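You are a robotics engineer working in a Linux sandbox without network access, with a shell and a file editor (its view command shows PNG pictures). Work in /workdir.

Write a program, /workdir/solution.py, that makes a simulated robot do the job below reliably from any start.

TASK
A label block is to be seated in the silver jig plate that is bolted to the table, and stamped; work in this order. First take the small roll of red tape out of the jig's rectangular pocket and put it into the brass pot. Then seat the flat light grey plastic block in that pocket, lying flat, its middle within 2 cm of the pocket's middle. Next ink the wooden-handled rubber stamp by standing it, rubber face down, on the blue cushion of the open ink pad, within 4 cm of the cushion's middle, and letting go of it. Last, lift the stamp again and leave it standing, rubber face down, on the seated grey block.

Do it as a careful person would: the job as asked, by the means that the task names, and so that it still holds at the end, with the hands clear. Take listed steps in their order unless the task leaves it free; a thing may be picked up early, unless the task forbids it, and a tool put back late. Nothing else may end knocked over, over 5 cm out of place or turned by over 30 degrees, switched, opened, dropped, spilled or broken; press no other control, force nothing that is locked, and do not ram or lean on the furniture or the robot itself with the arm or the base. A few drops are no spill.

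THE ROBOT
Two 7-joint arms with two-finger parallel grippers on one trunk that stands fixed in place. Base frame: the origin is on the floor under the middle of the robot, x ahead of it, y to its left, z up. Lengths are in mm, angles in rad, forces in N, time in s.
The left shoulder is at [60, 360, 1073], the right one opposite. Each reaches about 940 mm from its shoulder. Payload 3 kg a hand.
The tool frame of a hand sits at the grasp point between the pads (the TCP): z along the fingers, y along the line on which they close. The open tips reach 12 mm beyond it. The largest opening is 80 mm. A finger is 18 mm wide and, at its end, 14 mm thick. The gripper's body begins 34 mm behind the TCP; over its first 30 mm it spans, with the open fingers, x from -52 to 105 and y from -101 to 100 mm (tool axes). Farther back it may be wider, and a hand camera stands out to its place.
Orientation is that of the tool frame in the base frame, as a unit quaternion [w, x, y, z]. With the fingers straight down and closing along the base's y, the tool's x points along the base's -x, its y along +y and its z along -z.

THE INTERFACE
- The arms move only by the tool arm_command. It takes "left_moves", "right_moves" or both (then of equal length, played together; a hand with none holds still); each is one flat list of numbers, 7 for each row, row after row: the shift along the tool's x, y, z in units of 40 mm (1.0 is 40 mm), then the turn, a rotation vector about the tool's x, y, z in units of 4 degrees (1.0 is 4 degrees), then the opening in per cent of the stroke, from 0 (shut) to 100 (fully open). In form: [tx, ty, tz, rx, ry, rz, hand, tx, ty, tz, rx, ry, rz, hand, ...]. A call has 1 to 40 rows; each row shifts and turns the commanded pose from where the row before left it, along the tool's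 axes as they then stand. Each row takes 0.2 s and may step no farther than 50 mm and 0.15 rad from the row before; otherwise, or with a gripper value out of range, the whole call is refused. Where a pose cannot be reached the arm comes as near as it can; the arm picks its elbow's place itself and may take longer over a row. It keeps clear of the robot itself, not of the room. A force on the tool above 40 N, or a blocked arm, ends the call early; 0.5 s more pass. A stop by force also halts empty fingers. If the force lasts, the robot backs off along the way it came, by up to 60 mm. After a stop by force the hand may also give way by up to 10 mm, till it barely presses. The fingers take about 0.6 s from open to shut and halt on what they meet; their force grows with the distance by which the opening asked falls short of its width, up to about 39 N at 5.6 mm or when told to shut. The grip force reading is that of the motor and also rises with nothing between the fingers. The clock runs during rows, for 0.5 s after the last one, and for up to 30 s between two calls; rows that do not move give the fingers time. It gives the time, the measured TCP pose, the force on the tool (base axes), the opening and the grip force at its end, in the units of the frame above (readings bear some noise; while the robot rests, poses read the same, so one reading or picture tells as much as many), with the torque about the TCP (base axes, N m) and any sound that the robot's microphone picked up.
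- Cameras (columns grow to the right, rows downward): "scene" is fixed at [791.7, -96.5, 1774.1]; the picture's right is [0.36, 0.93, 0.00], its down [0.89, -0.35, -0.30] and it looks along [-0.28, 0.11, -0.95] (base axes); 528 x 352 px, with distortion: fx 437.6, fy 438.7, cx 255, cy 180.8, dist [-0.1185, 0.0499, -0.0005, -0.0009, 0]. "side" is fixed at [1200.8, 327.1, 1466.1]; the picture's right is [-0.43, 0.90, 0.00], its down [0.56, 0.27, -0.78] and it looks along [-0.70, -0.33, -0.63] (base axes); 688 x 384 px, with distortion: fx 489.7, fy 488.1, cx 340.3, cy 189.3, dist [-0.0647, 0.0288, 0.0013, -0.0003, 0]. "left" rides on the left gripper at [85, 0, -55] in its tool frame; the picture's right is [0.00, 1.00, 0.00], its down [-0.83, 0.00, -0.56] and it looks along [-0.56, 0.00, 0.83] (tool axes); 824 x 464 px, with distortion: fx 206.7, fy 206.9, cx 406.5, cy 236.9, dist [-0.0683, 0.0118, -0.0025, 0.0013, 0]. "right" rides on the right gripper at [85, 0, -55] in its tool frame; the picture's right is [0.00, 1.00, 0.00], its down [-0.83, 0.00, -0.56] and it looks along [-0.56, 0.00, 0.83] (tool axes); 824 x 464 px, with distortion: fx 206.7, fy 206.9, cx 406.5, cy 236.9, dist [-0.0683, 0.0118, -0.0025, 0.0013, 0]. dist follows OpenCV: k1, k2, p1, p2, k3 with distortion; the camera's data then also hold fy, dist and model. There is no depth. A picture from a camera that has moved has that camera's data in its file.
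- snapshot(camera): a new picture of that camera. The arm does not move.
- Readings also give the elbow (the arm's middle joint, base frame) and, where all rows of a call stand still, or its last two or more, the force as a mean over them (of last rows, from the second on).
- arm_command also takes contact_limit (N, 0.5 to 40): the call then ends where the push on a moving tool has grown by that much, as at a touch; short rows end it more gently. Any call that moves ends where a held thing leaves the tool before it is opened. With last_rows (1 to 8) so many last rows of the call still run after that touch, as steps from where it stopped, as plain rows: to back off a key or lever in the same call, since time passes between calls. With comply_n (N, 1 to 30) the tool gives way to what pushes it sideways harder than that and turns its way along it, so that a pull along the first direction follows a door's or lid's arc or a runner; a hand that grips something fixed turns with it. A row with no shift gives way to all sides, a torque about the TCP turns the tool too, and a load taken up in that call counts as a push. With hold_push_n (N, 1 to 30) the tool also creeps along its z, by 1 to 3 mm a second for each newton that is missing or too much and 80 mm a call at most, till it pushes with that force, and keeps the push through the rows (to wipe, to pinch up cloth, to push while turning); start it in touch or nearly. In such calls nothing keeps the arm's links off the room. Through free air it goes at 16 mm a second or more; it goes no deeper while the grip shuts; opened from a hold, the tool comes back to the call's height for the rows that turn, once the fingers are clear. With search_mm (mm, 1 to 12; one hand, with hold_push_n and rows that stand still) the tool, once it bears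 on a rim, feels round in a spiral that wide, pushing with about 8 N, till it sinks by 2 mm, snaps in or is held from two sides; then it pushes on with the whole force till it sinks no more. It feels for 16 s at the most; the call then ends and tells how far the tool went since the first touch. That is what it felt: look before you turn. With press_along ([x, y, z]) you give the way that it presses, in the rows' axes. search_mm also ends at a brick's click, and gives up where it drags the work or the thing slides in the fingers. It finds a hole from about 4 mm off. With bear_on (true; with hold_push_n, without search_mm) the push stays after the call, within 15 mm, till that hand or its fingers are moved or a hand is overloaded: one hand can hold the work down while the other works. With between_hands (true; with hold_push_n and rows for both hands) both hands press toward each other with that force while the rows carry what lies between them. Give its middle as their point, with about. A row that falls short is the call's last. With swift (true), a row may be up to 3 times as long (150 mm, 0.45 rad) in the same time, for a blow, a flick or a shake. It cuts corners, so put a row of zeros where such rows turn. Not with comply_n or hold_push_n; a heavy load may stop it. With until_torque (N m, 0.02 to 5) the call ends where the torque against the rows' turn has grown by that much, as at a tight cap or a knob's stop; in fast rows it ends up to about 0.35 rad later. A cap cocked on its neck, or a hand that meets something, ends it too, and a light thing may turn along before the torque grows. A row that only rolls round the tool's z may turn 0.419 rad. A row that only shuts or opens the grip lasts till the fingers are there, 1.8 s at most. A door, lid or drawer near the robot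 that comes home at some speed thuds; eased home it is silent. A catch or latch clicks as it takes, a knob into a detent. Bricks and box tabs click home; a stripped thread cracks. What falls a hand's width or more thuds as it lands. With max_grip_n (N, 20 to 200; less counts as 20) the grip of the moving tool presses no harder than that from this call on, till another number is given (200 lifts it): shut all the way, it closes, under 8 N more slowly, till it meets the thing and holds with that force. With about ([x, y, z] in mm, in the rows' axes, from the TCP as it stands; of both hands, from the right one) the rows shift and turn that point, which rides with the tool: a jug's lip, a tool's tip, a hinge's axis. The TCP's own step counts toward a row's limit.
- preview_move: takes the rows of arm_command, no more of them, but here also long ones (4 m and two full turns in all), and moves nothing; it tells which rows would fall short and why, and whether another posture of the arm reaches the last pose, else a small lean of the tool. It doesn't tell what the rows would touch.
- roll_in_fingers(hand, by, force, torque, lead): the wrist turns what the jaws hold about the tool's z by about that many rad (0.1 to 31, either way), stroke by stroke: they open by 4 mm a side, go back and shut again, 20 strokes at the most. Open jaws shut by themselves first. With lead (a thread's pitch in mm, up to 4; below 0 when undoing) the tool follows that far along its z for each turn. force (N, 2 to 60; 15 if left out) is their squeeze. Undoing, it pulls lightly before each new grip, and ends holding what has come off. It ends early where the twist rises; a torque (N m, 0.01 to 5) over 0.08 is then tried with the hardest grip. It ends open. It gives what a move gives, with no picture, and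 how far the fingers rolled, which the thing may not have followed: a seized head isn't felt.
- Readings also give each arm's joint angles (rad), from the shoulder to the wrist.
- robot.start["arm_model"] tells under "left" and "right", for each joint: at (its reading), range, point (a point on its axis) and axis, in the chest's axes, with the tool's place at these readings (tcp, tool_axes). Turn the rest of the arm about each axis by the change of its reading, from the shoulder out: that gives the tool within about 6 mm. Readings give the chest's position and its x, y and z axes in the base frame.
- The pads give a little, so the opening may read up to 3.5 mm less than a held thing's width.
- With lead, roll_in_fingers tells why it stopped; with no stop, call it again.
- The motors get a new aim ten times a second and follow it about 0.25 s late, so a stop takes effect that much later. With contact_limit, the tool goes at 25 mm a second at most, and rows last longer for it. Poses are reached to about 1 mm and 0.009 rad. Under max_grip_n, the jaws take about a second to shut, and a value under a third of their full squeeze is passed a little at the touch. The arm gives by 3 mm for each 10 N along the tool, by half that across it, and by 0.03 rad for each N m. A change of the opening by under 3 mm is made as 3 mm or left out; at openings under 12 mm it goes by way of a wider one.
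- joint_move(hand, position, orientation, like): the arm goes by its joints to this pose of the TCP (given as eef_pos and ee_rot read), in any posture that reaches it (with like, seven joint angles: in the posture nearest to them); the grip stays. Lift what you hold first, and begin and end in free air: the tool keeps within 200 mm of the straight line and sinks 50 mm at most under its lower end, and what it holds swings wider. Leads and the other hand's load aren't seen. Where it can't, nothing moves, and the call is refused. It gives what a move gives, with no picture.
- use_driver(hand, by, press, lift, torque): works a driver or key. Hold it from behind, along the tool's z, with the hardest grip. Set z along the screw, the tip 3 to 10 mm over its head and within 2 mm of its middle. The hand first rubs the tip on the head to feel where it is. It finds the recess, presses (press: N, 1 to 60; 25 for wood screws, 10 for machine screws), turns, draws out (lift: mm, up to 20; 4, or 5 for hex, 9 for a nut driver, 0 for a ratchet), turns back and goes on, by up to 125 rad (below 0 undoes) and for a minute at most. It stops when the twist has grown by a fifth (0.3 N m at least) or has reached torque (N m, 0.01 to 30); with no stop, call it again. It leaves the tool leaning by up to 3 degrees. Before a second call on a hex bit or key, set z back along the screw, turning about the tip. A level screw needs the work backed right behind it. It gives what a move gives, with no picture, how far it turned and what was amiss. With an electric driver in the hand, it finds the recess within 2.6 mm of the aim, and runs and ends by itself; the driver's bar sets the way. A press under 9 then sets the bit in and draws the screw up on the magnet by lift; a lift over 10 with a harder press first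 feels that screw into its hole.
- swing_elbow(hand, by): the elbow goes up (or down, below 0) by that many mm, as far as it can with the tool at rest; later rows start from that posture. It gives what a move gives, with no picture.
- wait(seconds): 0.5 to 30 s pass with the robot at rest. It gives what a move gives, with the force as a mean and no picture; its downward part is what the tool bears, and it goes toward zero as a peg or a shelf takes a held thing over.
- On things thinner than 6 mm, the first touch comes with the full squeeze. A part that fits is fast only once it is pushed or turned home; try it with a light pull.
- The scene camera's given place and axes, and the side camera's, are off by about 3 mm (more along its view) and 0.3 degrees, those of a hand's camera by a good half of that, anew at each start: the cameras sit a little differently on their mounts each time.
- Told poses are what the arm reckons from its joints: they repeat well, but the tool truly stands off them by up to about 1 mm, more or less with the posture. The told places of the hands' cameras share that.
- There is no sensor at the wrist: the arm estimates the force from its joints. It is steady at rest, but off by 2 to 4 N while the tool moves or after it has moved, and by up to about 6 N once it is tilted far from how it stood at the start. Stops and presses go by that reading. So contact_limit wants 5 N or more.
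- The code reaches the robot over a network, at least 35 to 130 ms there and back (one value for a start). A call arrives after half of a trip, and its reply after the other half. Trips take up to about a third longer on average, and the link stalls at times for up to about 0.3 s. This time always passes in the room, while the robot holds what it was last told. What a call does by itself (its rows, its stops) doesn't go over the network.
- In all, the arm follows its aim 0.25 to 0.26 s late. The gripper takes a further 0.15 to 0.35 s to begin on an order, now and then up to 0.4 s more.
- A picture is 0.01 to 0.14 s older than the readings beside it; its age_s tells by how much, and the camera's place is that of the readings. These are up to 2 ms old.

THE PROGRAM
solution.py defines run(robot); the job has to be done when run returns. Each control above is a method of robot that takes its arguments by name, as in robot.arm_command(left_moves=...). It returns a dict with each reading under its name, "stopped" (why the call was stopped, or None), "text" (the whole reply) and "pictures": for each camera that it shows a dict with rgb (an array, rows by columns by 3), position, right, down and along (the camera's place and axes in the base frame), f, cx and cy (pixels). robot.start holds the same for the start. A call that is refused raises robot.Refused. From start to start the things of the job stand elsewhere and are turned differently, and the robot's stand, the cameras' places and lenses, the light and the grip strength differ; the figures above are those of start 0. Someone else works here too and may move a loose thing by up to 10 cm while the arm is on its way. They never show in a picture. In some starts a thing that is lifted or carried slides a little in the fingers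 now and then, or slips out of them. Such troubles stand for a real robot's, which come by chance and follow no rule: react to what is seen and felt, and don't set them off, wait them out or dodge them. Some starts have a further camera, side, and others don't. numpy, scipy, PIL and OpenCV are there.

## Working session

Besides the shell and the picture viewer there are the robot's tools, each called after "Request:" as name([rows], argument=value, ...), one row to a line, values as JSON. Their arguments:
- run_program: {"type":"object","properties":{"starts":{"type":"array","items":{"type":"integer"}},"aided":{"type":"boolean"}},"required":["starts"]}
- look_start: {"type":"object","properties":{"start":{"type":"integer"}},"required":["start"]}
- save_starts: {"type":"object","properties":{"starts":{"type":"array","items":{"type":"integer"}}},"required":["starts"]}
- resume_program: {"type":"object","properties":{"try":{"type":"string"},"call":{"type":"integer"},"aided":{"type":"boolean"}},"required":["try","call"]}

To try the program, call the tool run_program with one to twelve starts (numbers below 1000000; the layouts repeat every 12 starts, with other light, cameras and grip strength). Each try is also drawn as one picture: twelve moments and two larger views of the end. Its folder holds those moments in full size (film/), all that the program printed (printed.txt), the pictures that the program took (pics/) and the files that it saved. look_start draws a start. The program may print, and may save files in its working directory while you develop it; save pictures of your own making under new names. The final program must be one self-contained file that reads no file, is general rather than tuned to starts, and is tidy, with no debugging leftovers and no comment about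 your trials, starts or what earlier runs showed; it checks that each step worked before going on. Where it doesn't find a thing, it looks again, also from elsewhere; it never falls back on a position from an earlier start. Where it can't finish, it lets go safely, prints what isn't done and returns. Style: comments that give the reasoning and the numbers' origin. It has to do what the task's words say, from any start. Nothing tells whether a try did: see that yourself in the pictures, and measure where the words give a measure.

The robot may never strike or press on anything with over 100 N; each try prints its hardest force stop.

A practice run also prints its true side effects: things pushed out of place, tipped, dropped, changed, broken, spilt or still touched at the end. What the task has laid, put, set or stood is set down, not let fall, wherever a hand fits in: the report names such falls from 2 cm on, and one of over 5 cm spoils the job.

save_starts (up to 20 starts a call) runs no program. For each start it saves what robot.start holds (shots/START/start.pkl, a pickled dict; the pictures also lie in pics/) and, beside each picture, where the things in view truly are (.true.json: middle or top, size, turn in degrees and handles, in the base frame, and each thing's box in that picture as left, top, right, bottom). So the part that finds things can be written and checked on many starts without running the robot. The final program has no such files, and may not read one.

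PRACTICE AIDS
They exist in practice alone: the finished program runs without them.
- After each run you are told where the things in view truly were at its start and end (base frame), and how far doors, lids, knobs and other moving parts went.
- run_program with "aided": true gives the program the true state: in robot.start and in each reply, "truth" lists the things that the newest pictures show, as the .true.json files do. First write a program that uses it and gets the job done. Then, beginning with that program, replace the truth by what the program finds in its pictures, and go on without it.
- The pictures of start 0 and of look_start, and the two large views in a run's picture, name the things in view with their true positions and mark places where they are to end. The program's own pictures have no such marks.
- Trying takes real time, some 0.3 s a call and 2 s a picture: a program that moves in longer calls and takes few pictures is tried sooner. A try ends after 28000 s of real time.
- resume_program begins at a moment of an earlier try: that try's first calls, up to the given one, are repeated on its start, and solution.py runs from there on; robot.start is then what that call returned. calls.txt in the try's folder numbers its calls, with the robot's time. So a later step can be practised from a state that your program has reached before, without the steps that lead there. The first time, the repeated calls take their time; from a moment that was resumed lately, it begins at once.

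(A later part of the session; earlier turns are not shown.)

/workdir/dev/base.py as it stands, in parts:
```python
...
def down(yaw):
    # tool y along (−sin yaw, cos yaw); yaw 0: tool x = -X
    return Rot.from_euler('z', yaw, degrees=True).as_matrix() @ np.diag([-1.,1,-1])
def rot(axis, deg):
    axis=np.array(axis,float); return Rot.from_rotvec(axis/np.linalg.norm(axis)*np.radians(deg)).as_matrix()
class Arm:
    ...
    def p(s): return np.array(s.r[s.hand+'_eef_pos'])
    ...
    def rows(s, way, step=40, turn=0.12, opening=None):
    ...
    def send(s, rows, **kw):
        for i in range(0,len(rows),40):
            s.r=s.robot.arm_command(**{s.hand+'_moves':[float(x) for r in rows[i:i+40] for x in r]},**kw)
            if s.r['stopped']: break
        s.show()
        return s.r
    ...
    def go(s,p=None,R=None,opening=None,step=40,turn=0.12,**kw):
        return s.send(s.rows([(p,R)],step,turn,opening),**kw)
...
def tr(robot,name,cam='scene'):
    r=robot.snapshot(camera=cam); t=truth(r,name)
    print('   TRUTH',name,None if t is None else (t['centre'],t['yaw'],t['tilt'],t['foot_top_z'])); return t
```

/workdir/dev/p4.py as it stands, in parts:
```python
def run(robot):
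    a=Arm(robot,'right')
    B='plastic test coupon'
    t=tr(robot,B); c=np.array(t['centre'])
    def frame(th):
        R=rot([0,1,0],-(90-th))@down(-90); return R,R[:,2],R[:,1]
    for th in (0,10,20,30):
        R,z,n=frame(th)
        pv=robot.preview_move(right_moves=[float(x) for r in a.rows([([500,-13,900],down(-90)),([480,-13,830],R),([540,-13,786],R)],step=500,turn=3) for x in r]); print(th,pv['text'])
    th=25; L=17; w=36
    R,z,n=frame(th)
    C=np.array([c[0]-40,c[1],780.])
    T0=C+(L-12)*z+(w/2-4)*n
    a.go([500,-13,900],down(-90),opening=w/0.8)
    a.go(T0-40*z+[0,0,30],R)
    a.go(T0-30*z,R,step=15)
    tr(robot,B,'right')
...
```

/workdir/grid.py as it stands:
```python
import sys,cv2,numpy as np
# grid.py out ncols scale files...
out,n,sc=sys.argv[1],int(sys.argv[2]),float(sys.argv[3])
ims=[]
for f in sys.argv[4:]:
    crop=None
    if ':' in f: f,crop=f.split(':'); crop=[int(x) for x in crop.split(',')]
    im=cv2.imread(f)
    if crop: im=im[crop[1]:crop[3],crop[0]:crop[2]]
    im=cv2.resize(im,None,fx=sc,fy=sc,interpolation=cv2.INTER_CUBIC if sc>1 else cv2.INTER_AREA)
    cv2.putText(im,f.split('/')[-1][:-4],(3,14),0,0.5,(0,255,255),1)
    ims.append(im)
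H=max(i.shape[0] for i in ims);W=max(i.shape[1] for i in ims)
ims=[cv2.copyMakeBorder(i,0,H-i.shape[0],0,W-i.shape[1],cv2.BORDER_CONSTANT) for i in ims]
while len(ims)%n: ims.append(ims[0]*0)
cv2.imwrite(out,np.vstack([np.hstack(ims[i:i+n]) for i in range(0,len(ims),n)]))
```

Request:
resume_program(try="004_start0", call=38, aided=true)

```text
start 0: the program ran to its end; ended at 85 s after 42 calls; force stops 1, the hardest at 40 N; side effects: none; picture: runs/005_start0/film.png
truly, at the start (base frame, mm): insulating tape middle [656.0, -194.0, 799.0], turned 28.0 degrees; brass oil pot middle [682.0, 135.0, 820.0], turned 138.0 degrees; plastic test coupon middle [630.0, -14.0, 786.0], turned -90.0 degrees; pocket of the coupon jig top [660.0, -200.0, 790.0], turned -90.0 degrees; rubber stamp middle [802.0, 83.0, 819.0], turned -7.0 degrees; ink pad top [635.0, 288.0, 794.0], turned 38.0 degrees; green start button middle [590.0, -585.0, 873.0], slid to -0.0 (shut 0.0, open 5.0); ink pad middle [612.0, 317.0, 788.0], turned 38.0 degrees; speed dial middle [720.0, -620.0, 874.0], turned to 90.0 degrees (shut 0.0, open 270.0); red stop button middle [590.0, -650.0, 873.0], slid to -0.0 (shut 0.0, open 5.0); spindle plug middle [680.0, -484.0, 700.0], turned 180.0 degrees
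truly, at the end (base frame, mm): insulating tape middle [767.0, -150.0, 811.0], turned 90.0 degrees; brass oil pot middle [682.0, 135.0, 820.0], turned 138.0 degrees; plastic test coupon middle [679.0, -200.0, 801.0], turned -93.0 degrees; pocket of the coupon jig top [660.0, -200.0, 790.0], turned -90.0 degrees; rubber stamp middle [802.0, 83.0, 819.0], turned -7.0 degrees; ink pad top [635.0, 288.0, 794.0], turned 38.0 degrees; spindle cord middle [791.0, -267.0, 607.0]; spindle plug middle [680.0, -484.0, 700.0], turned 180.0 degrees; ink pad middle [612.0, 317.0, 788.0], turned 38.0 degrees; green start button middle [590.0, -585.0, 873.0], slid to -0.0 (shut 0.0, open 5.0); speed dial middle [720.0, -620.0, 874.0], turned to 90.0 degrees (shut 0.0, open 270.0)
truly, parts that move: green start button slides from 0 (shut) to 5 (open) mm: -0 at the start, -0 to -0 on the way, -0 at the end; speed dial turns from 0 (shut) to 270 (open) degrees: 90 at the start, 90 to 90 on the way, 90 at the end; red stop button slides from 0 (shut) to 5 (open) mm: -0 at the start, -0 to -0 on the way, -0 at the end
passed its limit at 40 N (the readings are from after the stop); the commanded pose is now the measured one
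   TRUTH plastic test coupon ([580.0, -13.0, 793.0], -89.0, 10, [780.0, 806.0])
 right t 67.5 p [572.4 -12.1 867.8] z [0.689, -0.004, -0.724] F [-1.7, 1.1, -1.0] T [0.13, 0.02, -0.38] gap 11.7 gf 39.4 stop None
 right t 69.9 p [ 647.6 -199.8  872. ] z [0.707, 0.004, -0.707] F [-1.3, 1.6, 0.9] T [0.0, 0.34, -0.45] gap 11.3 gf 39.1 stop None
   TRUTH plastic test coupon ([680.0, -199.0, 837.0], -88.0, 47, [802.0, 873.0])
 right t 71.6 p [ 647.4 -199.9  860.6] z [0.713, -0.0, -0.701] F [-1.6, 0.7, 0.4] T [0.04, 0.2, -0.37] gap 11.2 gf 38.6 stop stopped in row 5 (right hand): the force on the tool changed by as much as was asked; the commanded pose now lies on the row's line, as far along as the tool got
   TRUTH plastic test coupon ([682.0, -201.0, 828.0], -89.0, 43, [796.0, 860.0])
 right t 73.0 p [ 647.5 -200.   860.9] z [0.713, -0.0, -0.701] F [-1.5, 0.8, 1.6] T [0.02, 0.17, -0.36] gap 48.2 gf 0.0 stop None
   TRUTH plastic test coupon ([679.0, -200.0, 801.0], -93.0, 0, [795.0, 807.0])
 right t 74.3 p [ 647.7 -200.5  848.8] z [0.708, 0.003, -0.706] F [0.0, 0.0, 3.7] T [0.14, 0.41, -0.12] gap 48.2 gf 0.0 stop None
   TRUTH plastic test coupon ([679.0, -200.0, 801.0], -93.0, 0, [795.0, 807.0])
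 right t 75.5 p [ 638.2 -199.3  838.7] z [0.699, -0.002, -0.715] F [2.1, 0.3, 2.6] T [0.32, 0.38, -0.27] gap 48.2 gf 0.1 stop None
   TRUTH plastic test coupon ([679.0, -200.0, 801.0], -93.0, 0, [795.0, 807.0])
 right t 76.6 p [ 632.4 -200.5  832.8] z [0.707, -0.004, -0.707] F [0.6, 1.8, 2.9] T [0.12, 0.43, -0.36] gap 48.2 gf 0.0 stop None
   TRUTH plastic test coupon ([679.0, -200.0, 801.0], -93.0, 0, [795.0, 807.0])
 right t 77.7 p [ 628.4 -200.2  830.9] z [0.708, 0.003, -0.706] F [1.8, 1.2, 5.7] T [0.1, 0.4, -0.4] gap 47.8 gf 0.0 stop None
   TRUTH plastic test coupon ([679.0, -200.0, 801.0], -93.0, 0, [795.0, 807.0])
 right t 79.5 p [ 611.3 -199.1  830.4] z [0.704, -0.004, -0.71] F [1.2, 1.3, 1.6] T [0.29, 0.23, -0.37] gap 48.2 gf 0.1 stop None
   TRUTH plastic test coupon ([679.0, -200.0, 801.0], -93.0, 0, [795.0, 807.0])
 right t 81.0 p [ 599.9 -199.8  890.1] z [0.707, 0.005, -0.707] F [-0.7, 0.1, 0.5] T [0.25, 0.15, -0.45] gap 48.2 gf 0.0 stop None
 right t 84.6 p [ 660.3 -201.7  899.8] z [0.006, -0.0, -1.0] F [-1.8, -0.7, -0.3] T [0.03, -0.26, -0.13] gap 80.0 gf 0.1 stop None
   TRUTH plastic test coupon ([679.0, -200.0, 801.0], -93.0, 0, [795.0, 807.0])
```

```bash
cd /workdir; D=$(ls -d runs/* | tail -1); cat $D/printed.txt | cut -c1-200; ls $D/pics/*.png | xargs -n1 basename | tr '\n' ' '
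```

```text
   TRUTH plastic test coupon ([577.0, -13.0, 786.0], -89.0, 0, [780.0, 792.0])
0 right hand would fall short: row 3 (row 3: joint 2, 6 at its end (1 is at the shoulder); short by 51.0 mm and 0.017 rad; another posture of the arm reaches the last pose)
10 every row is in reach
20 every row is in reach
30 every row is in reach
 right t 55.8 p [500.2 -12.5 900.6] z [-0.001, 0.004, -1.0] F [0.2, 0.5, -0.1] T [0.1, -0.28, 0.0] gap 35.6 gf 0.2 stop None
 right t 58.4 p [511.5 -14.3 837.6] z [0.907, 0.003, -0.421] F [-0.1, 2.1, 1.8] T [0.0, 0.25, -0.58] gap 35.6 gf 0.1 stop None
 right t 59.6 p [520.2 -13.6 802.7] z [0.907, 0.0, -0.421] F [-1.6, 1.7, 2.4] T [0.12, 0.31, -0.56] gap 35.6 gf 0.0 stop None
   TRUTH plastic test coupon ([577.0, -13.0, 786.0], -89.0, 0, [780.0, 792.0])
 right t 61.5 p [546.7 -12.7 791.1] z [0.903, -0.007, -0.43] F [-5.9, 1.0, 2.0] T [0.18, 0.17, -0.52] gap 35.6 gf 0.0 stop None
   TRUTH plastic test coupon ([577.0, -13.0, 786.0], -89.0, 0, [780.0, 792.0])
 right t 62.7 p [546.3 -12.6 792.6] z [0.903, -0.003, -0.43] F [-5.3, 0.0, 3.4] T [0.17, 0.29, -0.53] gap 35.5 gf 0.1 stop stopped in row 3 (right hand): the force on the tool changed by as much as wa
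   TRUTH plastic test coupon ([577.0, -13.0, 786.0], -89.0, 0, [780.0, 792.0])
 right t 64.0 p [542.7 -12.6 790.2] z [0.909, 0.0, -0.416] F [-15.1, 0.2, 0.8] T [0.14, 0.01, -0.48] gap 18.5 gf 39.1 stop None
   TRUTH plastic test coupon ([576.0, -13.0, 787.0], -89.0, 2, [780.0, 795.0])
 right t 65.0 p [545.1 -12.6 800.2] z [0.919, 0.004, -0.395] F [-0.4, 1.1, 9.9] T [0.24, -0.32, -0.5] gap 14.7 gf 38.6 stop stopped in row 3 (right hand): the force on the tool passed its limit at 40 
   TRUTH plastic test coupon ([580.0, -13.0, 793.0], -89.0, 10, [780.0, 806.0])
 right t 67.5 p [572.4 -12.1 867.8] z [0.689, -0.004, -0.724] F [-1.7, 1.1, -1.0] T [0.13, 0.02, -0.38] gap 11.7 gf 39.4 stop None
 right t 69.9 p [ 647.6 -199.8  872. ] z [0.707, 0.004, -0.707] F [-1.3, 1.6, 0.9] T [0.0, 0.34, -0.45] gap 11.3 gf 39.1 stop None
   TRUTH plastic test coupon ([680.0, -199.0, 837.0], -88.0, 47, [802.0, 873.0])
 right t 71.6 p [ 647.4 -199.9  860.6] z [0.713, -0.0, -0.701] F [-1.6, 0.7, 0.4] T [0.04, 0.2, -0.37] gap 11.2 gf 38.6 stop stopped in row 5 (right hand): the force on the tool changed by as much as 
   TRUTH plastic test coupon ([682.0, -201.0, 828.0], -89.0, 43, [796.0, 860.0])
 right t 73.0 p [ 647.5 -200.   860.9] z [0.713, -0.0, -0.701] F [-1.5, 0.8, 1.6] T [0.02, 0.17, -0.36] gap 48.2 gf 0.0 stop None
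   TRUTH plastic test coupon ([679.0, -200.0, 801.0], -93.0, 0, [795.0, 807.0])
 right t 74.3 p [ 647.7 -200.5  848.8] z [0.708, 0.003, -0.706] F [0.0, 0.0, 3.7] T [0.14, 0.41, -0.12] gap 48.2 gf 0.0 stop None
   TRUTH plastic test coupon ([679.0, -200.0, 801.0], -93.0, 0, [795.0, 807.0])
 right t 75.5 p [ 638.2 -199.3  838.7] z [0.699, -0.002, -0.715] F [2.1, 0.3, 2.6] T [0.32, 0.38, -0.27] gap 48.2 gf 0.1 stop None
   TRUTH plastic test coupon ([679.0, -200.0, 801.0], -93.0, 0, [795.0, 807.0])
 right t 76.6 p [ 632.4 -200.5  832.8] z [0.707, -0.004, -0.707] F [0.6, 1.8, 2.9] T [0.12, 0.43, -0.36] gap 48.2 gf 0.0 stop None
   TRUTH plastic test coupon ([679.0, -200.0, 801.0], -93.0, 0, [795.0, 807.0])
 right t 77.7 p [ 628.4 -200.2  830.9] z [0.708, 0.003, -0.706] F [1.8, 1.2, 5.7] T [0.1, 0.4, -0.4] gap 47.8 gf 0.0 stop None
   TRUTH plastic test coupon ([679.0, -200.0, 801.0], -93.0, 0, [795.0, 807.0])
 right t 79.5 p [ 611.3 -199.1  830.4] z [0.704, -0.004, -0.71] F [1.2, 1.3, 1.6] T [0.29, 0.23, -0.37] gap 48.2 gf 0.1 stop None
   TRUTH plastic test coupon ([679.0, -200.0, 801.0], -93.0, 0, [795.0, 807.0])
 right t 81.0 p [ 599.9 -199.8  890.1] z [0.707, 0.005, -0.707] F [-0.7, 0.1, 0.5] T [0.25, 0.15, -0.45] gap 48.2 gf 0.0 stop None
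 right t 84.6 p [ 660.3 -201.7  899.8] z [0.006, -0.0, -1.0] F [-1.8, -0.7, -0.3] T [0.03, -0.26, -0.13] gap 80.0 gf 0.1 stop None
   TRUTH plastic test coupon ([679.0, -200.0, 801.0], -93.0, 0, [795.0, 807.0])
048_scene.png 057_right.png 059_right.png 060_left.png 062_right.png 065_right.png 067_right.png 068_side.png 072_right.png 073_side.png 075_right.png 077_right.png 079_right.png 082_right.png 084_right.png 086_right.png 088_right.png 089_side.png 093_right.png 094_side.png 
```

```bash
cd /workdir; python3 - <<'E'
s=open('dev/p4.py').read()
s=s.replace("""    t=tr(robot,B); c=np.array(t['centre'])
""","""    a.go([595,-13,830],down(0),opening=90)
    a.go([595,-13,798],down(0),step=3,contact_limit=6)
    a.send(a.rows([(a.p+[-17,0,0],None)],step=4),hold_push_n=6)
    a.go(a.p+[0,0,60],step=10)
    t=tr(robot,B); c=np.array(t['centre'])
""").replace("for th in (0,10,20,30)","for th in ()").replace("[500,-13,900]","[490,-13,900]")
open('dev/p4.py','w').write(s)
E
cat dev/base.py dev/p4.py > solution.py
```

```text
(no output)
```

Request:
resume_program(try="004_start0", call=38, aided=true)

```text
start 0: the program ran to its end; ended at 92 s after 42 calls; force stops 0; side effects: none; picture: runs/006_start0/film.png
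truly, at the start (base frame, mm): insulating tape middle [656.0, -194.0, 799.0], turned 28.0 degrees; brass oil pot middle [682.0, 135.0, 820.0], turned 138.0 degrees; plastic test coupon middle [630.0, -14.0, 786.0], turned -90.0 degrees; pocket of the coupon jig top [660.0, -200.0, 790.0], turned -90.0 degrees; rubber stamp middle [802.0, 83.0, 819.0], turned -7.0 degrees; ink pad top [635.0, 288.0, 794.0], turned 38.0 degrees; green start button middle [590.0, -585.0, 873.0], slid to -0.0 (shut 0.0, open 5.0); ink pad middle [612.0, 317.0, 788.0], turned 38.0 degrees; speed dial middle [720.0, -620.0, 874.0], turned to 90.0 degrees (shut 0.0, open 270.0); red stop button middle [590.0, -650.0, 873.0], slid to -0.0 (shut 0.0, open 5.0); spindle plug middle [680.0, -484.0, 700.0], turned 180.0 degrees
truly, at the end (base frame, mm): insulating tape middle [767.0, -150.0, 811.0], turned 90.0 degrees; brass oil pot middle [682.0, 135.0, 820.0], turned 138.0 degrees; plastic test coupon middle [662.0, -200.0, 796.0], turned -90.0 degrees; pocket of the coupon jig top [660.0, -200.0, 790.0], turned -90.0 degrees; rubber stamp middle [802.0, 83.0, 819.0], turned -7.0 degrees; ink pad top [635.0, 288.0, 794.0], turned 38.0 degrees; spindle cord middle [791.0, -267.0, 607.0]; spindle plug middle [680.0, -484.0, 700.0], turned 180.0 degrees; ink pad middle [612.0, 317.0, 788.0], turned 38.0 degrees; green start button middle [590.0, -585.0, 873.0], slid to -0.0 (shut 0.0, open 5.0); speed dial middle [720.0, -620.0, 874.0], turned to 90.0 degrees (shut 0.0, open 270.0)
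truly, parts that move: green start button slides from 0 (shut) to 5 (open) mm: -0 at the start, -0 to -0 on the way, -0 at the end; speed dial turns from 0 (shut) to 270 (open) degrees: 90 at the start, 90 to 90 on the way, 90 at the end; red stop button slides from 0 (shut) to 5 (open) mm: -0 at the start, -0 to -0 on the way, -0 at the end
47.6] z [0.906, 0.004, -0.423] F [-2.4, 2.8, -0.7] T [0.07, 0.15, -0.79] gap 11.4 gf 38.9 stop None
   TRUTH plastic test coupon ([593.0, -14.0, 830.0], -90.0, 25, [807.0, 852.0])
 right t 74.9 p [554.  -12.6 872. ] z [0.706, -0.006, -0.708] F [-1.2, -0.9, -0.4] T [0.25, 0.16, -0.41] gap 11.4 gf 39.2 stop None
 right t 77.4 p [ 646.7 -200.4  872.1] z [0.709, -0.003, -0.705] F [-1.4, 2.0, 0.9] T [0.06, 0.25, -0.45] gap 11.4 gf 39.3 stop None
   TRUTH plastic test coupon ([676.0, -201.0, 842.0], -90.0, 45, [810.0, 875.0])
 right t 79.2 p [ 647.  -200.1  855.9] z [0.707, -0.0, -0.707] F [-0.5, 0.9, 1.0] T [0.22, 0.2, -0.4] gap 11.4 gf 39.0 stop stopped in row 5 (right hand): the force on the tool changed by as much as was asked; the commanded pose now lies on the row's line, as far along as the tool got
   TRUTH plastic test coupon ([676.0, -201.0, 826.0], -90.0, 45, [793.0, 859.0])
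 right t 80.7 p [ 647.  -199.5  855.6] z [0.707, -0.0, -0.707] F [-0.9, 0.8, 1.4] T [0.16, 0.1, -0.41] gap 47.6 gf 0.0 stop None
   TRUTH plastic test coupon ([668.0, -200.0, 818.0], -90.0, 35, [790.0, 846.0])
 right t 81.7 p [ 647.  -199.7  848.5] z [0.707, -0.0, -0.707] F [-0.2, 0.6, 3.1] T [0.08, 0.5, -0.28] gap 47.6 gf 0.0 stop None
   TRUTH plastic test coupon ([668.0, -199.0, 816.0], -90.0, 31, [790.0, 842.0])
 right t 83.0 p [ 639.1 -200.8  839.6] z [0.705, 0.009, -0.709] F [-0.2, 1.2, 2.0] T [0.15, 0.32, -0.32] gap 47.6 gf 0.1 stop None
   TRUTH plastic test coupon ([665.0, -200.0, 810.0], -90.0, 22, [790.0, 831.0])
 right t 84.3 p [ 632.2 -199.3  832.3] z [0.709, -0.006, -0.705] F [-0.4, 1.0, 3.0] T [0.12, 0.29, -0.23] gap 47.6 gf 0.0 stop None
   TRUTH plastic test coupon ([663.0, -200.0, 805.0], -90.0, 13, [790.0, 820.0])
 right t 85.1 p [ 628.1 -199.5  830.4] z [0.708, 0.001, -0.707] F [2.9, 1.3, 5.0] T [0.29, 0.35, -0.33] gap 47.2 gf 0.1 stop None
   TRUTH plastic test coupon ([662.0, -200.0, 796.0], -90.0, 0, [790.0, 802.0])
 right t 86.9 p [ 610.8 -199.3  830.8] z [0.699, -0.004, -0.715] F [2.3, 0.4, 1.6] T [0.19, 0.25, -0.37] gap 47.5 gf 0.1 stop None
   TRUTH plastic test coupon ([662.0, -200.0, 796.0], -90.0, 0, [790.0, 802.0])
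 right t 88.5 p [ 599.3 -200.3  889.9] z [0.71, 0.003, -0.704] F [1.3, 1.3, 0.3] T [0.15, 0.16, -0.49] gap 47.5 gf 0.1 stop None
 right t 92.1 p [ 660.4 -200.7  901. ] z [0.002, -0.004, -1.0] F [-1.2, 0.4, 1.1] T [-0.14, -0.24, -0.17] gap 79.6 gf 0.0 stop None
   TRUTH plastic test coupon ([662.0, -200.0, 796.0], -90.0, 0, [790.0, 802.0])
```

```bash
cd /workdir; D=$(ls -d runs/* | tail -1); cat $D/printed.txt | cut -c1-170 | head -24; ls $D/pics/*.png | xargs -n1 basename | tr '\n' ' '
```

```text
 right t 53.2 p [595.7 -12.9 830.1] z [-0.004, 0.002, -1.0] F [1.6, -1.0, 0.8] T [-0.03, 0.1, -0.02] gap 71.5 gf 0.2 stop None
 right t 56.1 p [595.2 -12.3 804.2] z [0.0, 0.0, -1.0] F [0.6, -0.9, 0.1] T [0.11, -0.06, 0.01] gap 71.5 gf 0.1 stop stopped in row 11 (right hand): the force on the tool
 right t 57.7 p [578.7 -12.4 804.3] z [0.002, 0.0, -1.0] F [2.4, -1.0, 5.3] T [0.17, -0.04, 0.03] gap 71.6 gf 0.0 stop None
 right t 59.5 p [577.  -13.  861.5] z [0.0, 0.0, -1.0] F [0.5, 0.7, -2.3] T [-0.2, -0.06, -0.27] gap 71.5 gf 0.0 stop None
   TRUTH plastic test coupon ([560.0, -13.0, 786.0], -89.0, 0, [780.0, 792.0])
 right t 63.1 p [490.  -12.5 898.9] z [0.003, 0.006, -1.0] F [1.3, 0.4, 0.1] T [-0.05, -0.01, -0.23] gap 35.6 gf 0.0 stop None
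 right t 65.7 p [494.  -13.6 838. ] z [0.906, 0.001, -0.423] F [-0.3, 1.8, 1.5] T [0.25, 0.42, -0.59] gap 35.6 gf 0.1 stop None
 right t 66.8 p [502.9 -13.5 801.8] z [0.906, -0.0, -0.424] F [-0.8, 2.0, 4.2] T [0.17, 0.59, -0.49] gap 35.6 gf 0.0 stop None
   TRUTH plastic test coupon ([560.0, -13.0, 786.0], -89.0, 0, [780.0, 792.0])
 right t 68.7 p [530.9 -13.7 792.2] z [0.905, -0.002, -0.425] F [-1.0, 0.4, 2.4] T [0.18, 0.34, -0.39] gap 35.6 gf 0.0 stop None
   TRUTH plastic test coupon ([560.0, -13.0, 786.0], -89.0, 0, [780.0, 792.0])
 right t 70.7 p [534.1 -13.3 816.3] z [0.907, 0.003, -0.422] F [-1.7, 1.3, -0.1] T [0.11, 0.25, -0.78] gap 35.6 gf 0.2 stop None
   TRUTH plastic test coupon ([565.0, -13.0, 796.0], -89.0, 15, [780.0, 813.0])
 right t 72.1 p [534.5 -12.8 816.3] z [0.908, 0.002, -0.42] F [-1.4, 0.6, 2.2] T [0.19, 0.25, -0.62] gap 11.7 gf 39.1 stop None
   TRUTH plastic test coupon ([569.0, -13.0, 801.0], -90.0, 23, [780.0, 823.0])
 right t 73.6 p [555.  -13.3 847.6] z [0.906, 0.004, -0.423] F [-2.4, 2.8, -0.7] T [0.07, 0.15, -0.79] gap 11.4 gf 38.9 stop None
   TRUTH plastic test coupon ([593.0, -14.0, 830.0], -90.0, 25, [807.0, 852.0])
 right t 74.9 p [554.  -12.6 872. ] z [0.706, -0.006, -0.708] F [-1.2, -0.9, -0.4] T [0.25, 0.16, -0.41] gap 11.4 gf 39.2 stop None
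 right t 77.4 p [ 646.7 -200.4  872.1] z [0.709, -0.003, -0.705] F [-1.4, 2.0, 0.9] T [0.06, 0.25, -0.45] gap 11.4 gf 39.3 stop None
   TRUTH plastic test coupon ([676.0, -201.0, 842.0], -90.0, 45, [810.0, 875.0])
 right t 79.2 p [ 647.  -200.1  855.9] z [0.707, -0.0, -0.707] F [-0.5, 0.9, 1.0] T [0.22, 0.2, -0.4] gap 11.4 gf 39.0 stop stopped in row 5 (right hand): the force on th
   TRUTH plastic test coupon ([676.0, -201.0, 826.0], -90.0, 45, [793.0, 859.0])
 right t 80.7 p [ 647.  -199.5  855.6] z [0.707, -0.0, -0.707] F [-0.9, 0.8, 1.4] T [0.16, 0.1, -0.41] gap 47.6 gf 0.0 stop None
   TRUTH plastic test coupon ([668.0, -200.0, 818.0], -90.0, 35, [790.0, 846.0])
054_scene.png 059_right.png 061_right.png 062_left.png 064_right.png 067_right.png 069_right.png 070_side.png 074_right.png 075_side.png 077_right.png 079_right.png 081_right.png 084_right.png 086_right.png 088_right.png 090_right.png 091_side.png 095_right.png 096_side.png 
```

```bash
cd /workdir; P=runs/006_start0/pics; python3 grid.py /tmp/g.png 2 1 $P/059_right.png $P/067_right.png $P/069_right.png $P/074_right.png $P/075_side.png $P/095_right.png
```

```text
(no output)
```

View /tmp/g.png

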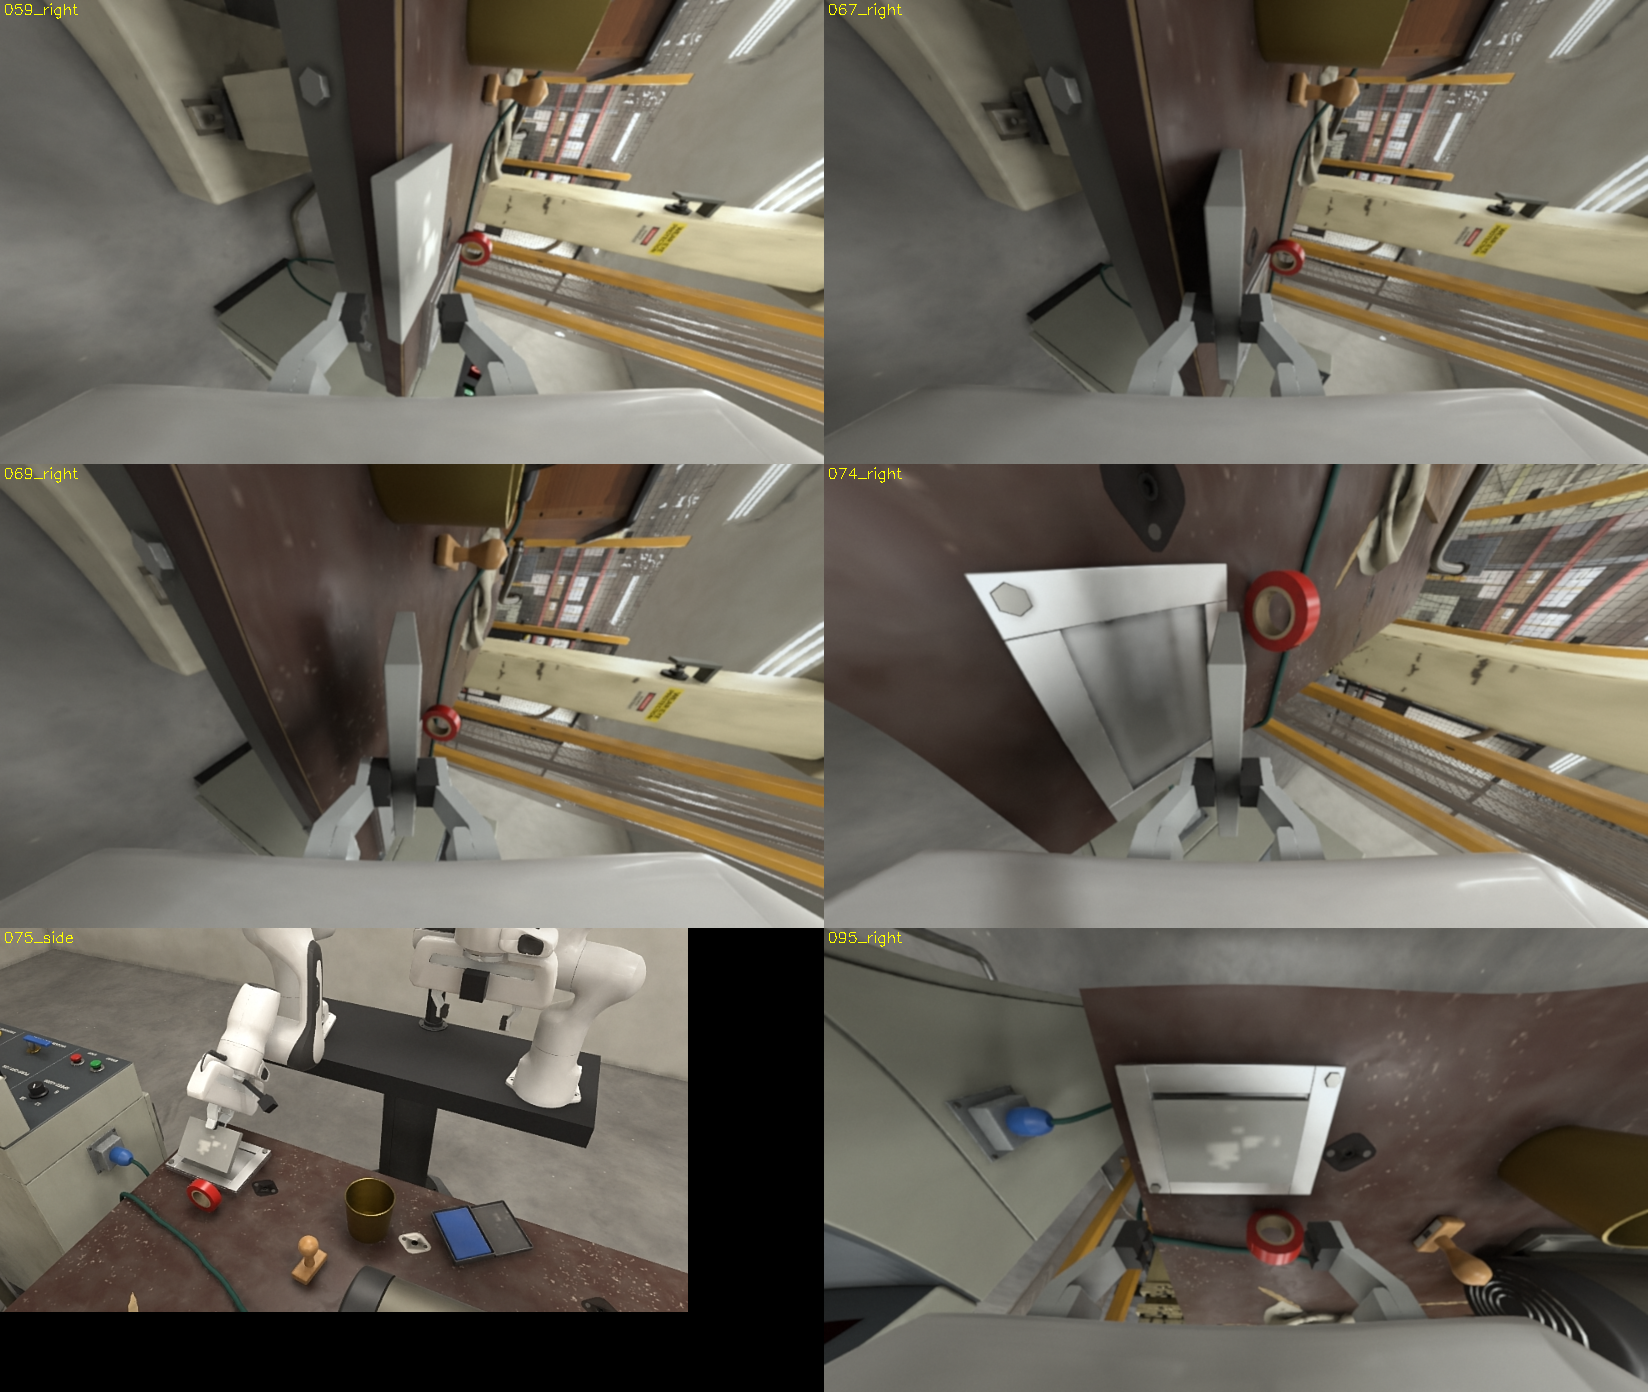

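```bash
cd /workdir; cat > dev/p5.py <<'E'
def run(robot):
    a=Arm(robot,'right'); l=Arm(robot,'left')
    l.go([364,664,1130],down(45))
    a.go([700,-100,950],down(0))
    for i in range(4):
        a.send([[0.5,0.2,0.3,1,0.5,1,100],[0,0,0,-1,-0.5,-1,100],[-0.5,-0.2,-0.3,0,0,0,100]])
    # layout 9: the table is bare between the jig and the block
    D=np.diag([-1.,1,-1])
    for psi,b,g,P in [(0,0,0,[640,-60]),(0,35,0,[690,-50]),(0,45,0,[690,-50]),(0,55,0,[690,-50]),(90,0,0,[640,-60]),(180,0,0,[640,-60]),(180,-35,0,[670,-50]),(180,-45,0,[670,-50]),(180,-55,0,[670,-50]),(180,-65,0,[670,-50]),(90,0,-30,[680,-50]),(90,0,-45,[680,-50]),(90,0,-60,[680,-50])]:
        R=rot([0,0,1],psi)@rot([0,1,0],-b)@rot([1,0,0],-g)@D if b or g else down(psi)
        zmin=min((R@np.array(p))[2] for p in [(9,54,12),(-9,54,12),(9,-54,12),(-9,-54,12),(105,0,-34),(-52,0,-34),(0,101,-34),(0,-101,-34)])
        a.go([P[0],P[1],930],R)
        if psi in(90,180) and not b and not g: continue
        a.go([P[0],P[1],780-zmin+8],R,step=20)
        a.go([P[0],P[1],785],R,step=4,contact_limit=7)
        print('LEAN',psi,b,g,'height',round(a.p[2]-780,1),'box model',round(-zmin,1), 'z',np.round(a.R[:,2],2).tolist(), a.r['right_joint angles'])
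        a.go([P[0],P[1],930],R)
E
sed -i 's/def show(s,tag=.."):/def show(s,tag=""):/' dev/base.py; cat dev/base.py dev/p5.py > solution.py; sed -i 's/\[690,-50\]/[670,-40]/g; s/\[670,-50\]/[660,-40]/g; s/\[680,-50\]/[660,-40]/g' solution.py
```

```text
(no output)
```

Request:
run_program(starts=[1], aided=true)

```text
start 1: the program ran to its end; ended at 84 s after 52 calls; force stops 0; side effects: none; picture: runs/007_start1/film.png
truly, at the start (base frame, mm): insulating tape middle [664.0, -252.0, 799.0], turned -23.0 degrees; brass oil pot middle [814.0, 12.0, 820.0], turned -179.0 degrees; plastic test coupon middle [586.0, 109.0, 786.0], turned -90.0 degrees; pocket of the coupon jig top [660.0, -250.0, 790.0], turned -90.0 degrees; rubber stamp middle [737.0, 157.0, 819.0], turned -64.0 degrees; ink pad top [620.0, 313.0, 794.0], turned -172.0 degrees; ink pad middle [625.0, 277.0, 788.0], turned -172.0 degrees
truly, at the end (base frame, mm): insulating tape middle [664.0, -252.0, 799.0], turned -23.0 degrees; brass oil pot middle [818.0, 15.0, 820.0], turned -178.0 degrees; plastic test coupon middle [586.0, 109.0, 786.0], turned -90.0 degrees; pocket of the coupon jig top [660.0, -250.0, 790.0], turned -90.0 degrees; rubber stamp middle [737.0, 157.0, 819.0], turned -64.0 degrees; ink pad top [620.0, 313.0, 794.0], turned -172.0 degrees; ink pad middle [625.0, 277.0, 788.0], turned -172.0 degrees; spindle cord middle [791.0, -317.0, 607.0]; spindle tool middle [899.0, 323.0, 849.0], turned 43.0 degrees
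0.04, -0.22, 0.43] gap 80.0 gf 0.1 stop stopped in row 5 (right hand): the force on the tool changed by as much as was asked; the commanded pose now lies on the row's line, as far along as the tool got
LEAN 180 -65 0 height 28.3 box model 32.8 z [0.91, 0.0, -0.42] [0.145, 0.759, 0.447, 1.955, -2.414, 0.904, -0.597]
 right t 67.1 p [659.1 -38.6 930. ] z [0.907, -0.011, -0.421] F [-3.0, -2.9, -3.0] T [-0.14, -0.25, 0.44] gap 80.0 gf 0.0 stop None
 right t 71.4 p [660.5 -41.  930.2] z [-0.5, 0.001, -0.866] F [1.7, 0.3, 1.7] T [-0.12, 0.0, 0.03] gap 80.0 gf 0.1 stop None
 right t 73.3 p [659.5 -40.7 824.3] z [-0.497, 0.001, -0.868] F [2.2, -1.0, -0.1] T [0.04, 0.1, -0.06] gap 80.0 gf 0.0 stop None
 right t 74.8 p [661.5 -40.1 817.7] z [-0.494, 0.002, -0.87] F [1.9, -0.9, 1.4] T [-0.04, 0.04, -0.13] gap 80.0 gf 0.0 stop stopped in row 4 (right hand): the force on the tool changed by as much as was asked; the commanded pose now lies on the row's line, as far along as the tool got
LEAN 90 0 -30 height 37.7 box model 37.4 z [-0.49, 0.0, -0.87] [0.099, 1.178, 0.616, 0.979, -0.321, 1.567, -0.979]
 right t 75.9 p [659.  -39.7 930. ] z [-0.508, -0.003, -0.862] F [1.4, 1.5, 1.4] T [-0.12, 0.04, -0.08] gap 80.0 gf 0.1 stop None
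 right t 77.0 p [660.1 -40.  929.1] z [-0.589, -0.0, -0.808] F [2.0, 0.3, 1.0] T [-0.01, 0.0, -0.01] gap 80.0 gf 0.1 stop None
 right t 77.9 p [657.8 -40.9 920. ] z [-0.602, -0.001, -0.798] F [1.3, 1.0, 2.2] T [-0.14, 0.01, -0.06] gap 80.0 gf 0.0 stop None
 right t 79.9 p [656.2 -41.6 896.3] z [-0.617, 0.001, -0.787] F [0.7, 0.4, 1.8] T [-0.03, 0.02, 0.01] gap 80.0 gf 0.1 stop None
LEAN 90 0 -45 height 116.3 box model 47.4 z [-0.62, 0.0, -0.79] [0.304, 1.244, 0.318, 0.534, 0.003, 1.979, -1.07]
 right t 80.6 p [654.7 -42.1 897.4] z [-0.624, -0.001, -0.782] F [0.7, 0.4, 2.6] T [0.0, -0.09, -0.09] gap 80.0 gf 0.0 stop None
 right t 81.4 p [654.6 -43.3 898.3] z [-0.624, -0.002, -0.781] F [0.9, 0.3, 2.3] T [-0.07, -0.04, -0.12] gap 80.0 gf 0.0 stop None
 right t 82.2 p [654.5 -43.2 898.2] z [-0.624, -0.002, -0.781] F [0.9, 0.4, 2.3] T [-0.07, -0.05, -0.11] gap 80.0 gf 0.0 stop None
 right t 83.2 p [652.2 -44.  893.8] z [-0.636, -0.002, -0.772] F [0.1, 0.6, 2.8] T [-0.05, -0.09, 0.02] gap 80.0 gf 0.0 stop None
LEAN 90 0 -60 height 113.8 box model 70.5 z [-0.64, -0.0, -0.77] [0.312, 1.283, 0.316, 0.475, 0.007, 2.025, -1.065]
 right t 84.0 p [652.2 -44.  893.9] z [-0.636, -0.002, -0.772] F [0.1, 0.6, 2.8] T [-0.05, -0.08, 0.02] gap 80.0 gf 0.1 stop None
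```

```bash
cd /workdir; D=$(ls -d runs/* | tail -1); head -6 $D/printed.txt | cut -c1-100; grep -B1 LEAN $D/printed.txt | cut -c1-160 | grep -v '^--'
```

```text
 left t 3.0 p [ 364.3  664.6 1130. ] z [0.001, -0.002, -1.0] F [0.8, -1.7, 1.2] T [0.13, -0.18, 0.26
 right t 5.2 p [699.8 -99.2 949.7] z [-0.002, 0.0, -1.0] F [-1.9, -1.4, 0.9] T [0.15, -0.21, -0.14] 
 right t 6.3 p [699.7 -99.4 949.8] z [-0.002, 0.004, -1.0] F [1.6, -0.3, -0.4] T [0.02, 0.08, -0.18]
 right t 7.5 p [699.6 -99.6 949.8] z [-0.002, 0.0, -1.0] F [0.7, 1.1, -1.7] T [-0.11, 0.11, -0.01] g
 right t 8.7 p [699.4 -99.6 949.8] z [0.004, 0.0, -1.0] F [-0.3, 0.6, 0.5] T [-0.16, -0.03, -0.03] g
 right t 10.0 p [699.8 -99.7 949.8] z [-0.006, -0.002, -1.0] F [-0.9, -0.9, 1.0] T [0.12, -0.16, 0.0
 right t 14.4 p [640.  -59.4 792.3] z [0.0, 0.0, -1.0] F [0.7, -0.6, 0.7] T [-0.04, 0.09, -0.08] gap 80.0 gf 0.0 stop stopped in row 4 (right hand): the force o
LEAN 0 0 0 height 12.3 box model 12.0 z [0.0, 0.0, -1.0] [0.382, 0.717, 0.101, 1.785, -0.11, 0.642, 0.55]
 right t 21.7 p [669.8 -39.9 795.4] z [0.571, 0.004, -0.821] F [-2.2, -1.9, -1.0] T [0.0, -0.33, 0.12] gap 80.0 gf 0.0 stop stopped in row 9 (right hand): the f
LEAN 0 35 0 height 15.4 box model 32.4 z [0.57, 0.0, -0.82] [0.888, 0.817, -0.499, 1.89, -0.791, -0.026, 1.419]
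 right t 28.5 p [670.  -39.7 812. ] z [0.701, 0.003, -0.713] F [-5.2, -4.3, 0.3] T [0.0, 0.19, 0.37] gap 80.0 gf 0.1 stop stopped in row 9 (right hand): the for
LEAN 0 45 0 height 32.0 box model 50.2 z [0.7, 0.0, -0.71] [1.239, 1.005, -0.909, 1.927, -0.801, -0.234, 1.703]
 right t 34.2 p [670.6 -40.3 830.1] z [0.818, -0.004, -0.575] F [-3.5, -3.6, -1.8] T [0.0, -0.29, 0.42] gap 80.0 gf 0.0 stop stopped in row 8 (right hand): the 
LEAN 0 55 0 height 50.1 box model 66.5 z [0.82, -0.0, -0.57] [1.464, 1.236, -1.115, 2.021, -0.442, -0.372, 1.632]
 right t 47.8 p [660.3 -40.2 795.3] z [0.576, 0.0, -0.817] F [-1.6, -1.7, -0.8] T [-0.05, -0.14, 0.25] gap 80.0 gf 0.1 stop stopped in row 5 (right hand): the f
LEAN 180 -35 0 height 15.3 box model 15.0 z [0.58, 0.0, -0.82] [-0.002, 0.815, 0.52, 1.827, -1.731, 0.52, -1.306]
 right t 53.9 p [660.4 -40.2 795.3] z [0.703, -0.004, -0.711] F [-2.7, -2.6, -1.3] T [0.03, -0.33, 0.18] gap 80.0 gf 0.1 stop stopped in row 5 (right hand): the
LEAN 180 -45 0 height 15.3 box model 14.8 z [0.7, -0.0, -0.71] [0.049, 0.796, 0.489, 1.852, -2.025, 0.592, -1.009]
 right t 59.7 p [660.  -39.4 796.7] z [0.817, 0.001, -0.577] F [-4.9, -3.0, -1.5] T [-0.04, -0.32, 0.42] gap 80.0 gf 0.0 stop stopped in row 6 (right hand): the
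LEAN 180 -55 0 height 16.7 box model 23.1 z [0.82, 0.0, -0.58] [0.098, 0.782, 0.468, 1.897, -2.264, 0.73, -0.764]
 right t 65.5 p [660.5 -39.8 808.3] z [0.906, 0.004, -0.423] F [-4.0, -3.0, -1.7] T [-0.04, -0.22, 0.43] gap 80.0 gf 0.1 stop stopped in row 5 (right hand): the
LEAN 180 -65 0 height 28.3 box model 32.8 z [0.91, 0.0, -0.42] [0.145, 0.759, 0.447, 1.955, -2.414, 0.904, -0.597]
 right t 74.8 p [661.5 -40.1 817.7] z [-0.494, 0.002, -0.87] F [1.9, -0.9, 1.4] T [-0.04, 0.04, -0.13] gap 80.0 gf 0.0 stop stopped in row 4 (right hand): the f
LEAN 90 0 -30 height 37.7 box model 37.4 z [-0.49, 0.0, -0.87] [0.099, 1.178, 0.616, 0.979, -0.321, 1.567, -0.979]
 right t 79.9 p [656.2 -41.6 896.3] z [-0.617, 0.001, -0.787] F [0.7, 0.4, 1.8] T [-0.03, 0.02, 0.01] gap 80.0 gf 0.1 stop None
LEAN 90 0 -45 height 116.3 box model 47.4 z [-0.62, 0.0, -0.79] [0.304, 1.244, 0.318, 0.534, 0.003, 1.979, -1.07]
 right t 83.2 p [652.2 -44.  893.8] z [-0.636, -0.002, -0.772] F [0.1, 0.6, 2.8] T [-0.05, -0.09, 0.02] gap 80.0 gf 0.0 stop None
LEAN 90 0 -60 height 113.8 box model 70.5 z [-0.64, -0.0, -0.77] [0.312, 1.283, 0.316, 0.475, 0.007, 2.025, -1.065]
```

Request:
save_starts(starts=[20,21,22,23,24,25,26,27,28,29,30,31,32,33,34,35,36,37,38,39])

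```text
shots/20: start.pkl, pics/000_scene.true.json, pics/000_right.true.json, pics/000_left.true.json, pics/000_side.true.json
shots/21: start.pkl, pics/000_scene.true.json, pics/000_right.true.json, pics/000_left.true.json, pics/000_side.true.json
shots/22: start.pkl, pics/000_scene.true.json, pics/000_right.true.json, pics/000_left.true.json, pics/000_side.true.json
shots/23: start.pkl, pics/000_scene.true.json, pics/000_right.true.json, pics/000_left.true.json, pics/000_side.true.json
shots/24: start.pkl, pics/000_scene.true.json, pics/000_right.true.json, pics/000_left.true.json, pics/000_side.true.json
shots/25: start.pkl, pics/000_scene.true.json, pics/000_right.true.json, pics/000_left.true.json, pics/000_side.true.json
shots/26: start.pkl, pics/000_scene.true.json, pics/000_right.true.json, pics/000_left.true.json, pics/000_side.true.json
shots/27: start.pkl, pics/000_scene.true.json, pics/000_right.true.json, pics/000_left.true.json, pics/000_side.true.json
shots/28: start.pkl, pics/000_scene.true.json, pics/000_right.true.json, pics/000_left.true.json, pics/000_side.true.json
shots/29: start.pkl, pics/000_scene.true.json, pics/000_right.true.json, pics/000_left.true.json, pics/000_side.true.json
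shots/30: start.pkl, pics/000_scene.true.json, pics/000_right.true.json, pics/000_left.true.json, pics/000_side.true.json
shots/31: start.pkl, pics/000_scene.true.json, pics/000_right.true.json, pics/000_left.true.json, pics/000_side.true.json
shots/32: start.pkl, pics/000_scene.true.json, pics/000_right.true.json, pics/000_left.true.json, pics/000_side.true.json
shots/33: start.pkl, pics/000_scene.true.json, pics/000_right.true.json, pics/000_left.true.json, pics/000_side.true.json
shots/34: start.pkl, pics/000_scene.true.json, pics/000_right.true.json, pics/000_left.true.json, pics/000_side.true.json
shots/35: start.pkl, pics/000_scene.true.json, pics/000_right.true.json, pics/000_left.true.json, pics/000_side.true.json
shots/36: start.pkl, pics/000_scene.true.json, pics/000_right.true.json, pics/000_left.true.json, pics/000_side.true.json
shots/37: start.pkl, pics/000_scene.true.json, pics/000_right.true.json, pics/000_left.true.json, pics/000_side.true.json
shots/38: start.pkl, pics/000_scene.true.json, pics/000_right.true.json, pics/000_left.true.json, pics/000_side.true.json
shots/39: start.pkl, pics/000_scene.true.json, pics/000_right.true.json, pics/000_left.true.json, pics/000_side.true.json
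```

Request:
save_starts(starts=[1040,1041,1042,1043,1044,1045,1046,1047,1048,1049,1050,1051,77777,88888,99999,123456,234567,345678,456789,567893])

```text
shots/1040: start.pkl, pics/000_scene.true.json, pics/000_right.true.json, pics/000_left.true.json, pics/000_side.true.json
shots/1041: start.pkl, pics/000_scene.true.json, pics/000_right.true.json, pics/000_left.true.json, pics/000_side.true.json
shots/1042: start.pkl, pics/000_scene.true.json, pics/000_right.true.json, pics/000_left.true.json, pics/000_side.true.json
shots/1043: start.pkl, pics/000_scene.true.json, pics/000_right.true.json, pics/000_left.true.json, pics/000_side.true.json
shots/1044: start.pkl, pics/000_scene.true.json, pics/000_right.true.json, pics/000_left.true.json, pics/000_side.true.json
shots/1045: start.pkl, pics/000_scene.true.json, pics/000_right.true.json, pics/000_left.true.json, pics/000_side.true.json
shots/1046: start.pkl, pics/000_scene.true.json, pics/000_right.true.json, pics/000_left.true.json, pics/000_side.true.json
shots/1047: start.pkl, pics/000_scene.true.json, pics/000_right.true.json, pics/000_left.true.json, pics/000_side.true.json
shots/1048: start.pkl, pics/000_scene.true.json, pics/000_right.true.json, pics/000_left.true.json, pics/000_side.true.json
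shots/1049: start.pkl, pics/000_scene.true.json, pics/000_right.true.json, pics/000_left.true.json, pics/000_side.true.json
shots/1050: start.pkl, pics/000_scene.true.json, pics/000_right.true.json, pics/000_left.true.json, pics/000_side.true.json
shots/1051: start.pkl, pics/000_scene.true.json, pics/000_right.true.json, pics/000_left.true.json, pics/000_side.true.json
shots/77777: start.pkl, pics/000_scene.true.json, pics/000_right.true.json, pics/000_left.true.json, pics/000_side.true.json
shots/88888: start.pkl, pics/000_scene.true.json, pics/000_right.true.json, pics/000_left.true.json, pics/000_side.true.json
shots/99999: start.pkl, pics/000_scene.true.json, pics/000_right.true.json, pics/000_left.true.json, pics/000_side.true.json
shots/123456: start.pkl, pics/000_scene.true.json, pics/000_right.true.json, pics/000_left.true.json, pics/000_side.true.json
shots/234567: start.pkl, pics/000_scene.true.json, pics/000_right.true.json, pics/000_left.true.json, pics/000_side.true.json
shots/345678: start.pkl, pics/000_scene.true.json, pics/000_right.true.json, pics/000_left.true.json, pics/000_side.true.json
shots/456789: start.pkl, pics/000_scene.true.json, pics/000_right.true.json, pics/000_left.true.json, pics/000_side.true.json
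shots/567893: start.pkl, pics/000_scene.true.json, pics/000_right.true.json, pics/000_left.true.json, pics/000_side.true.json
```

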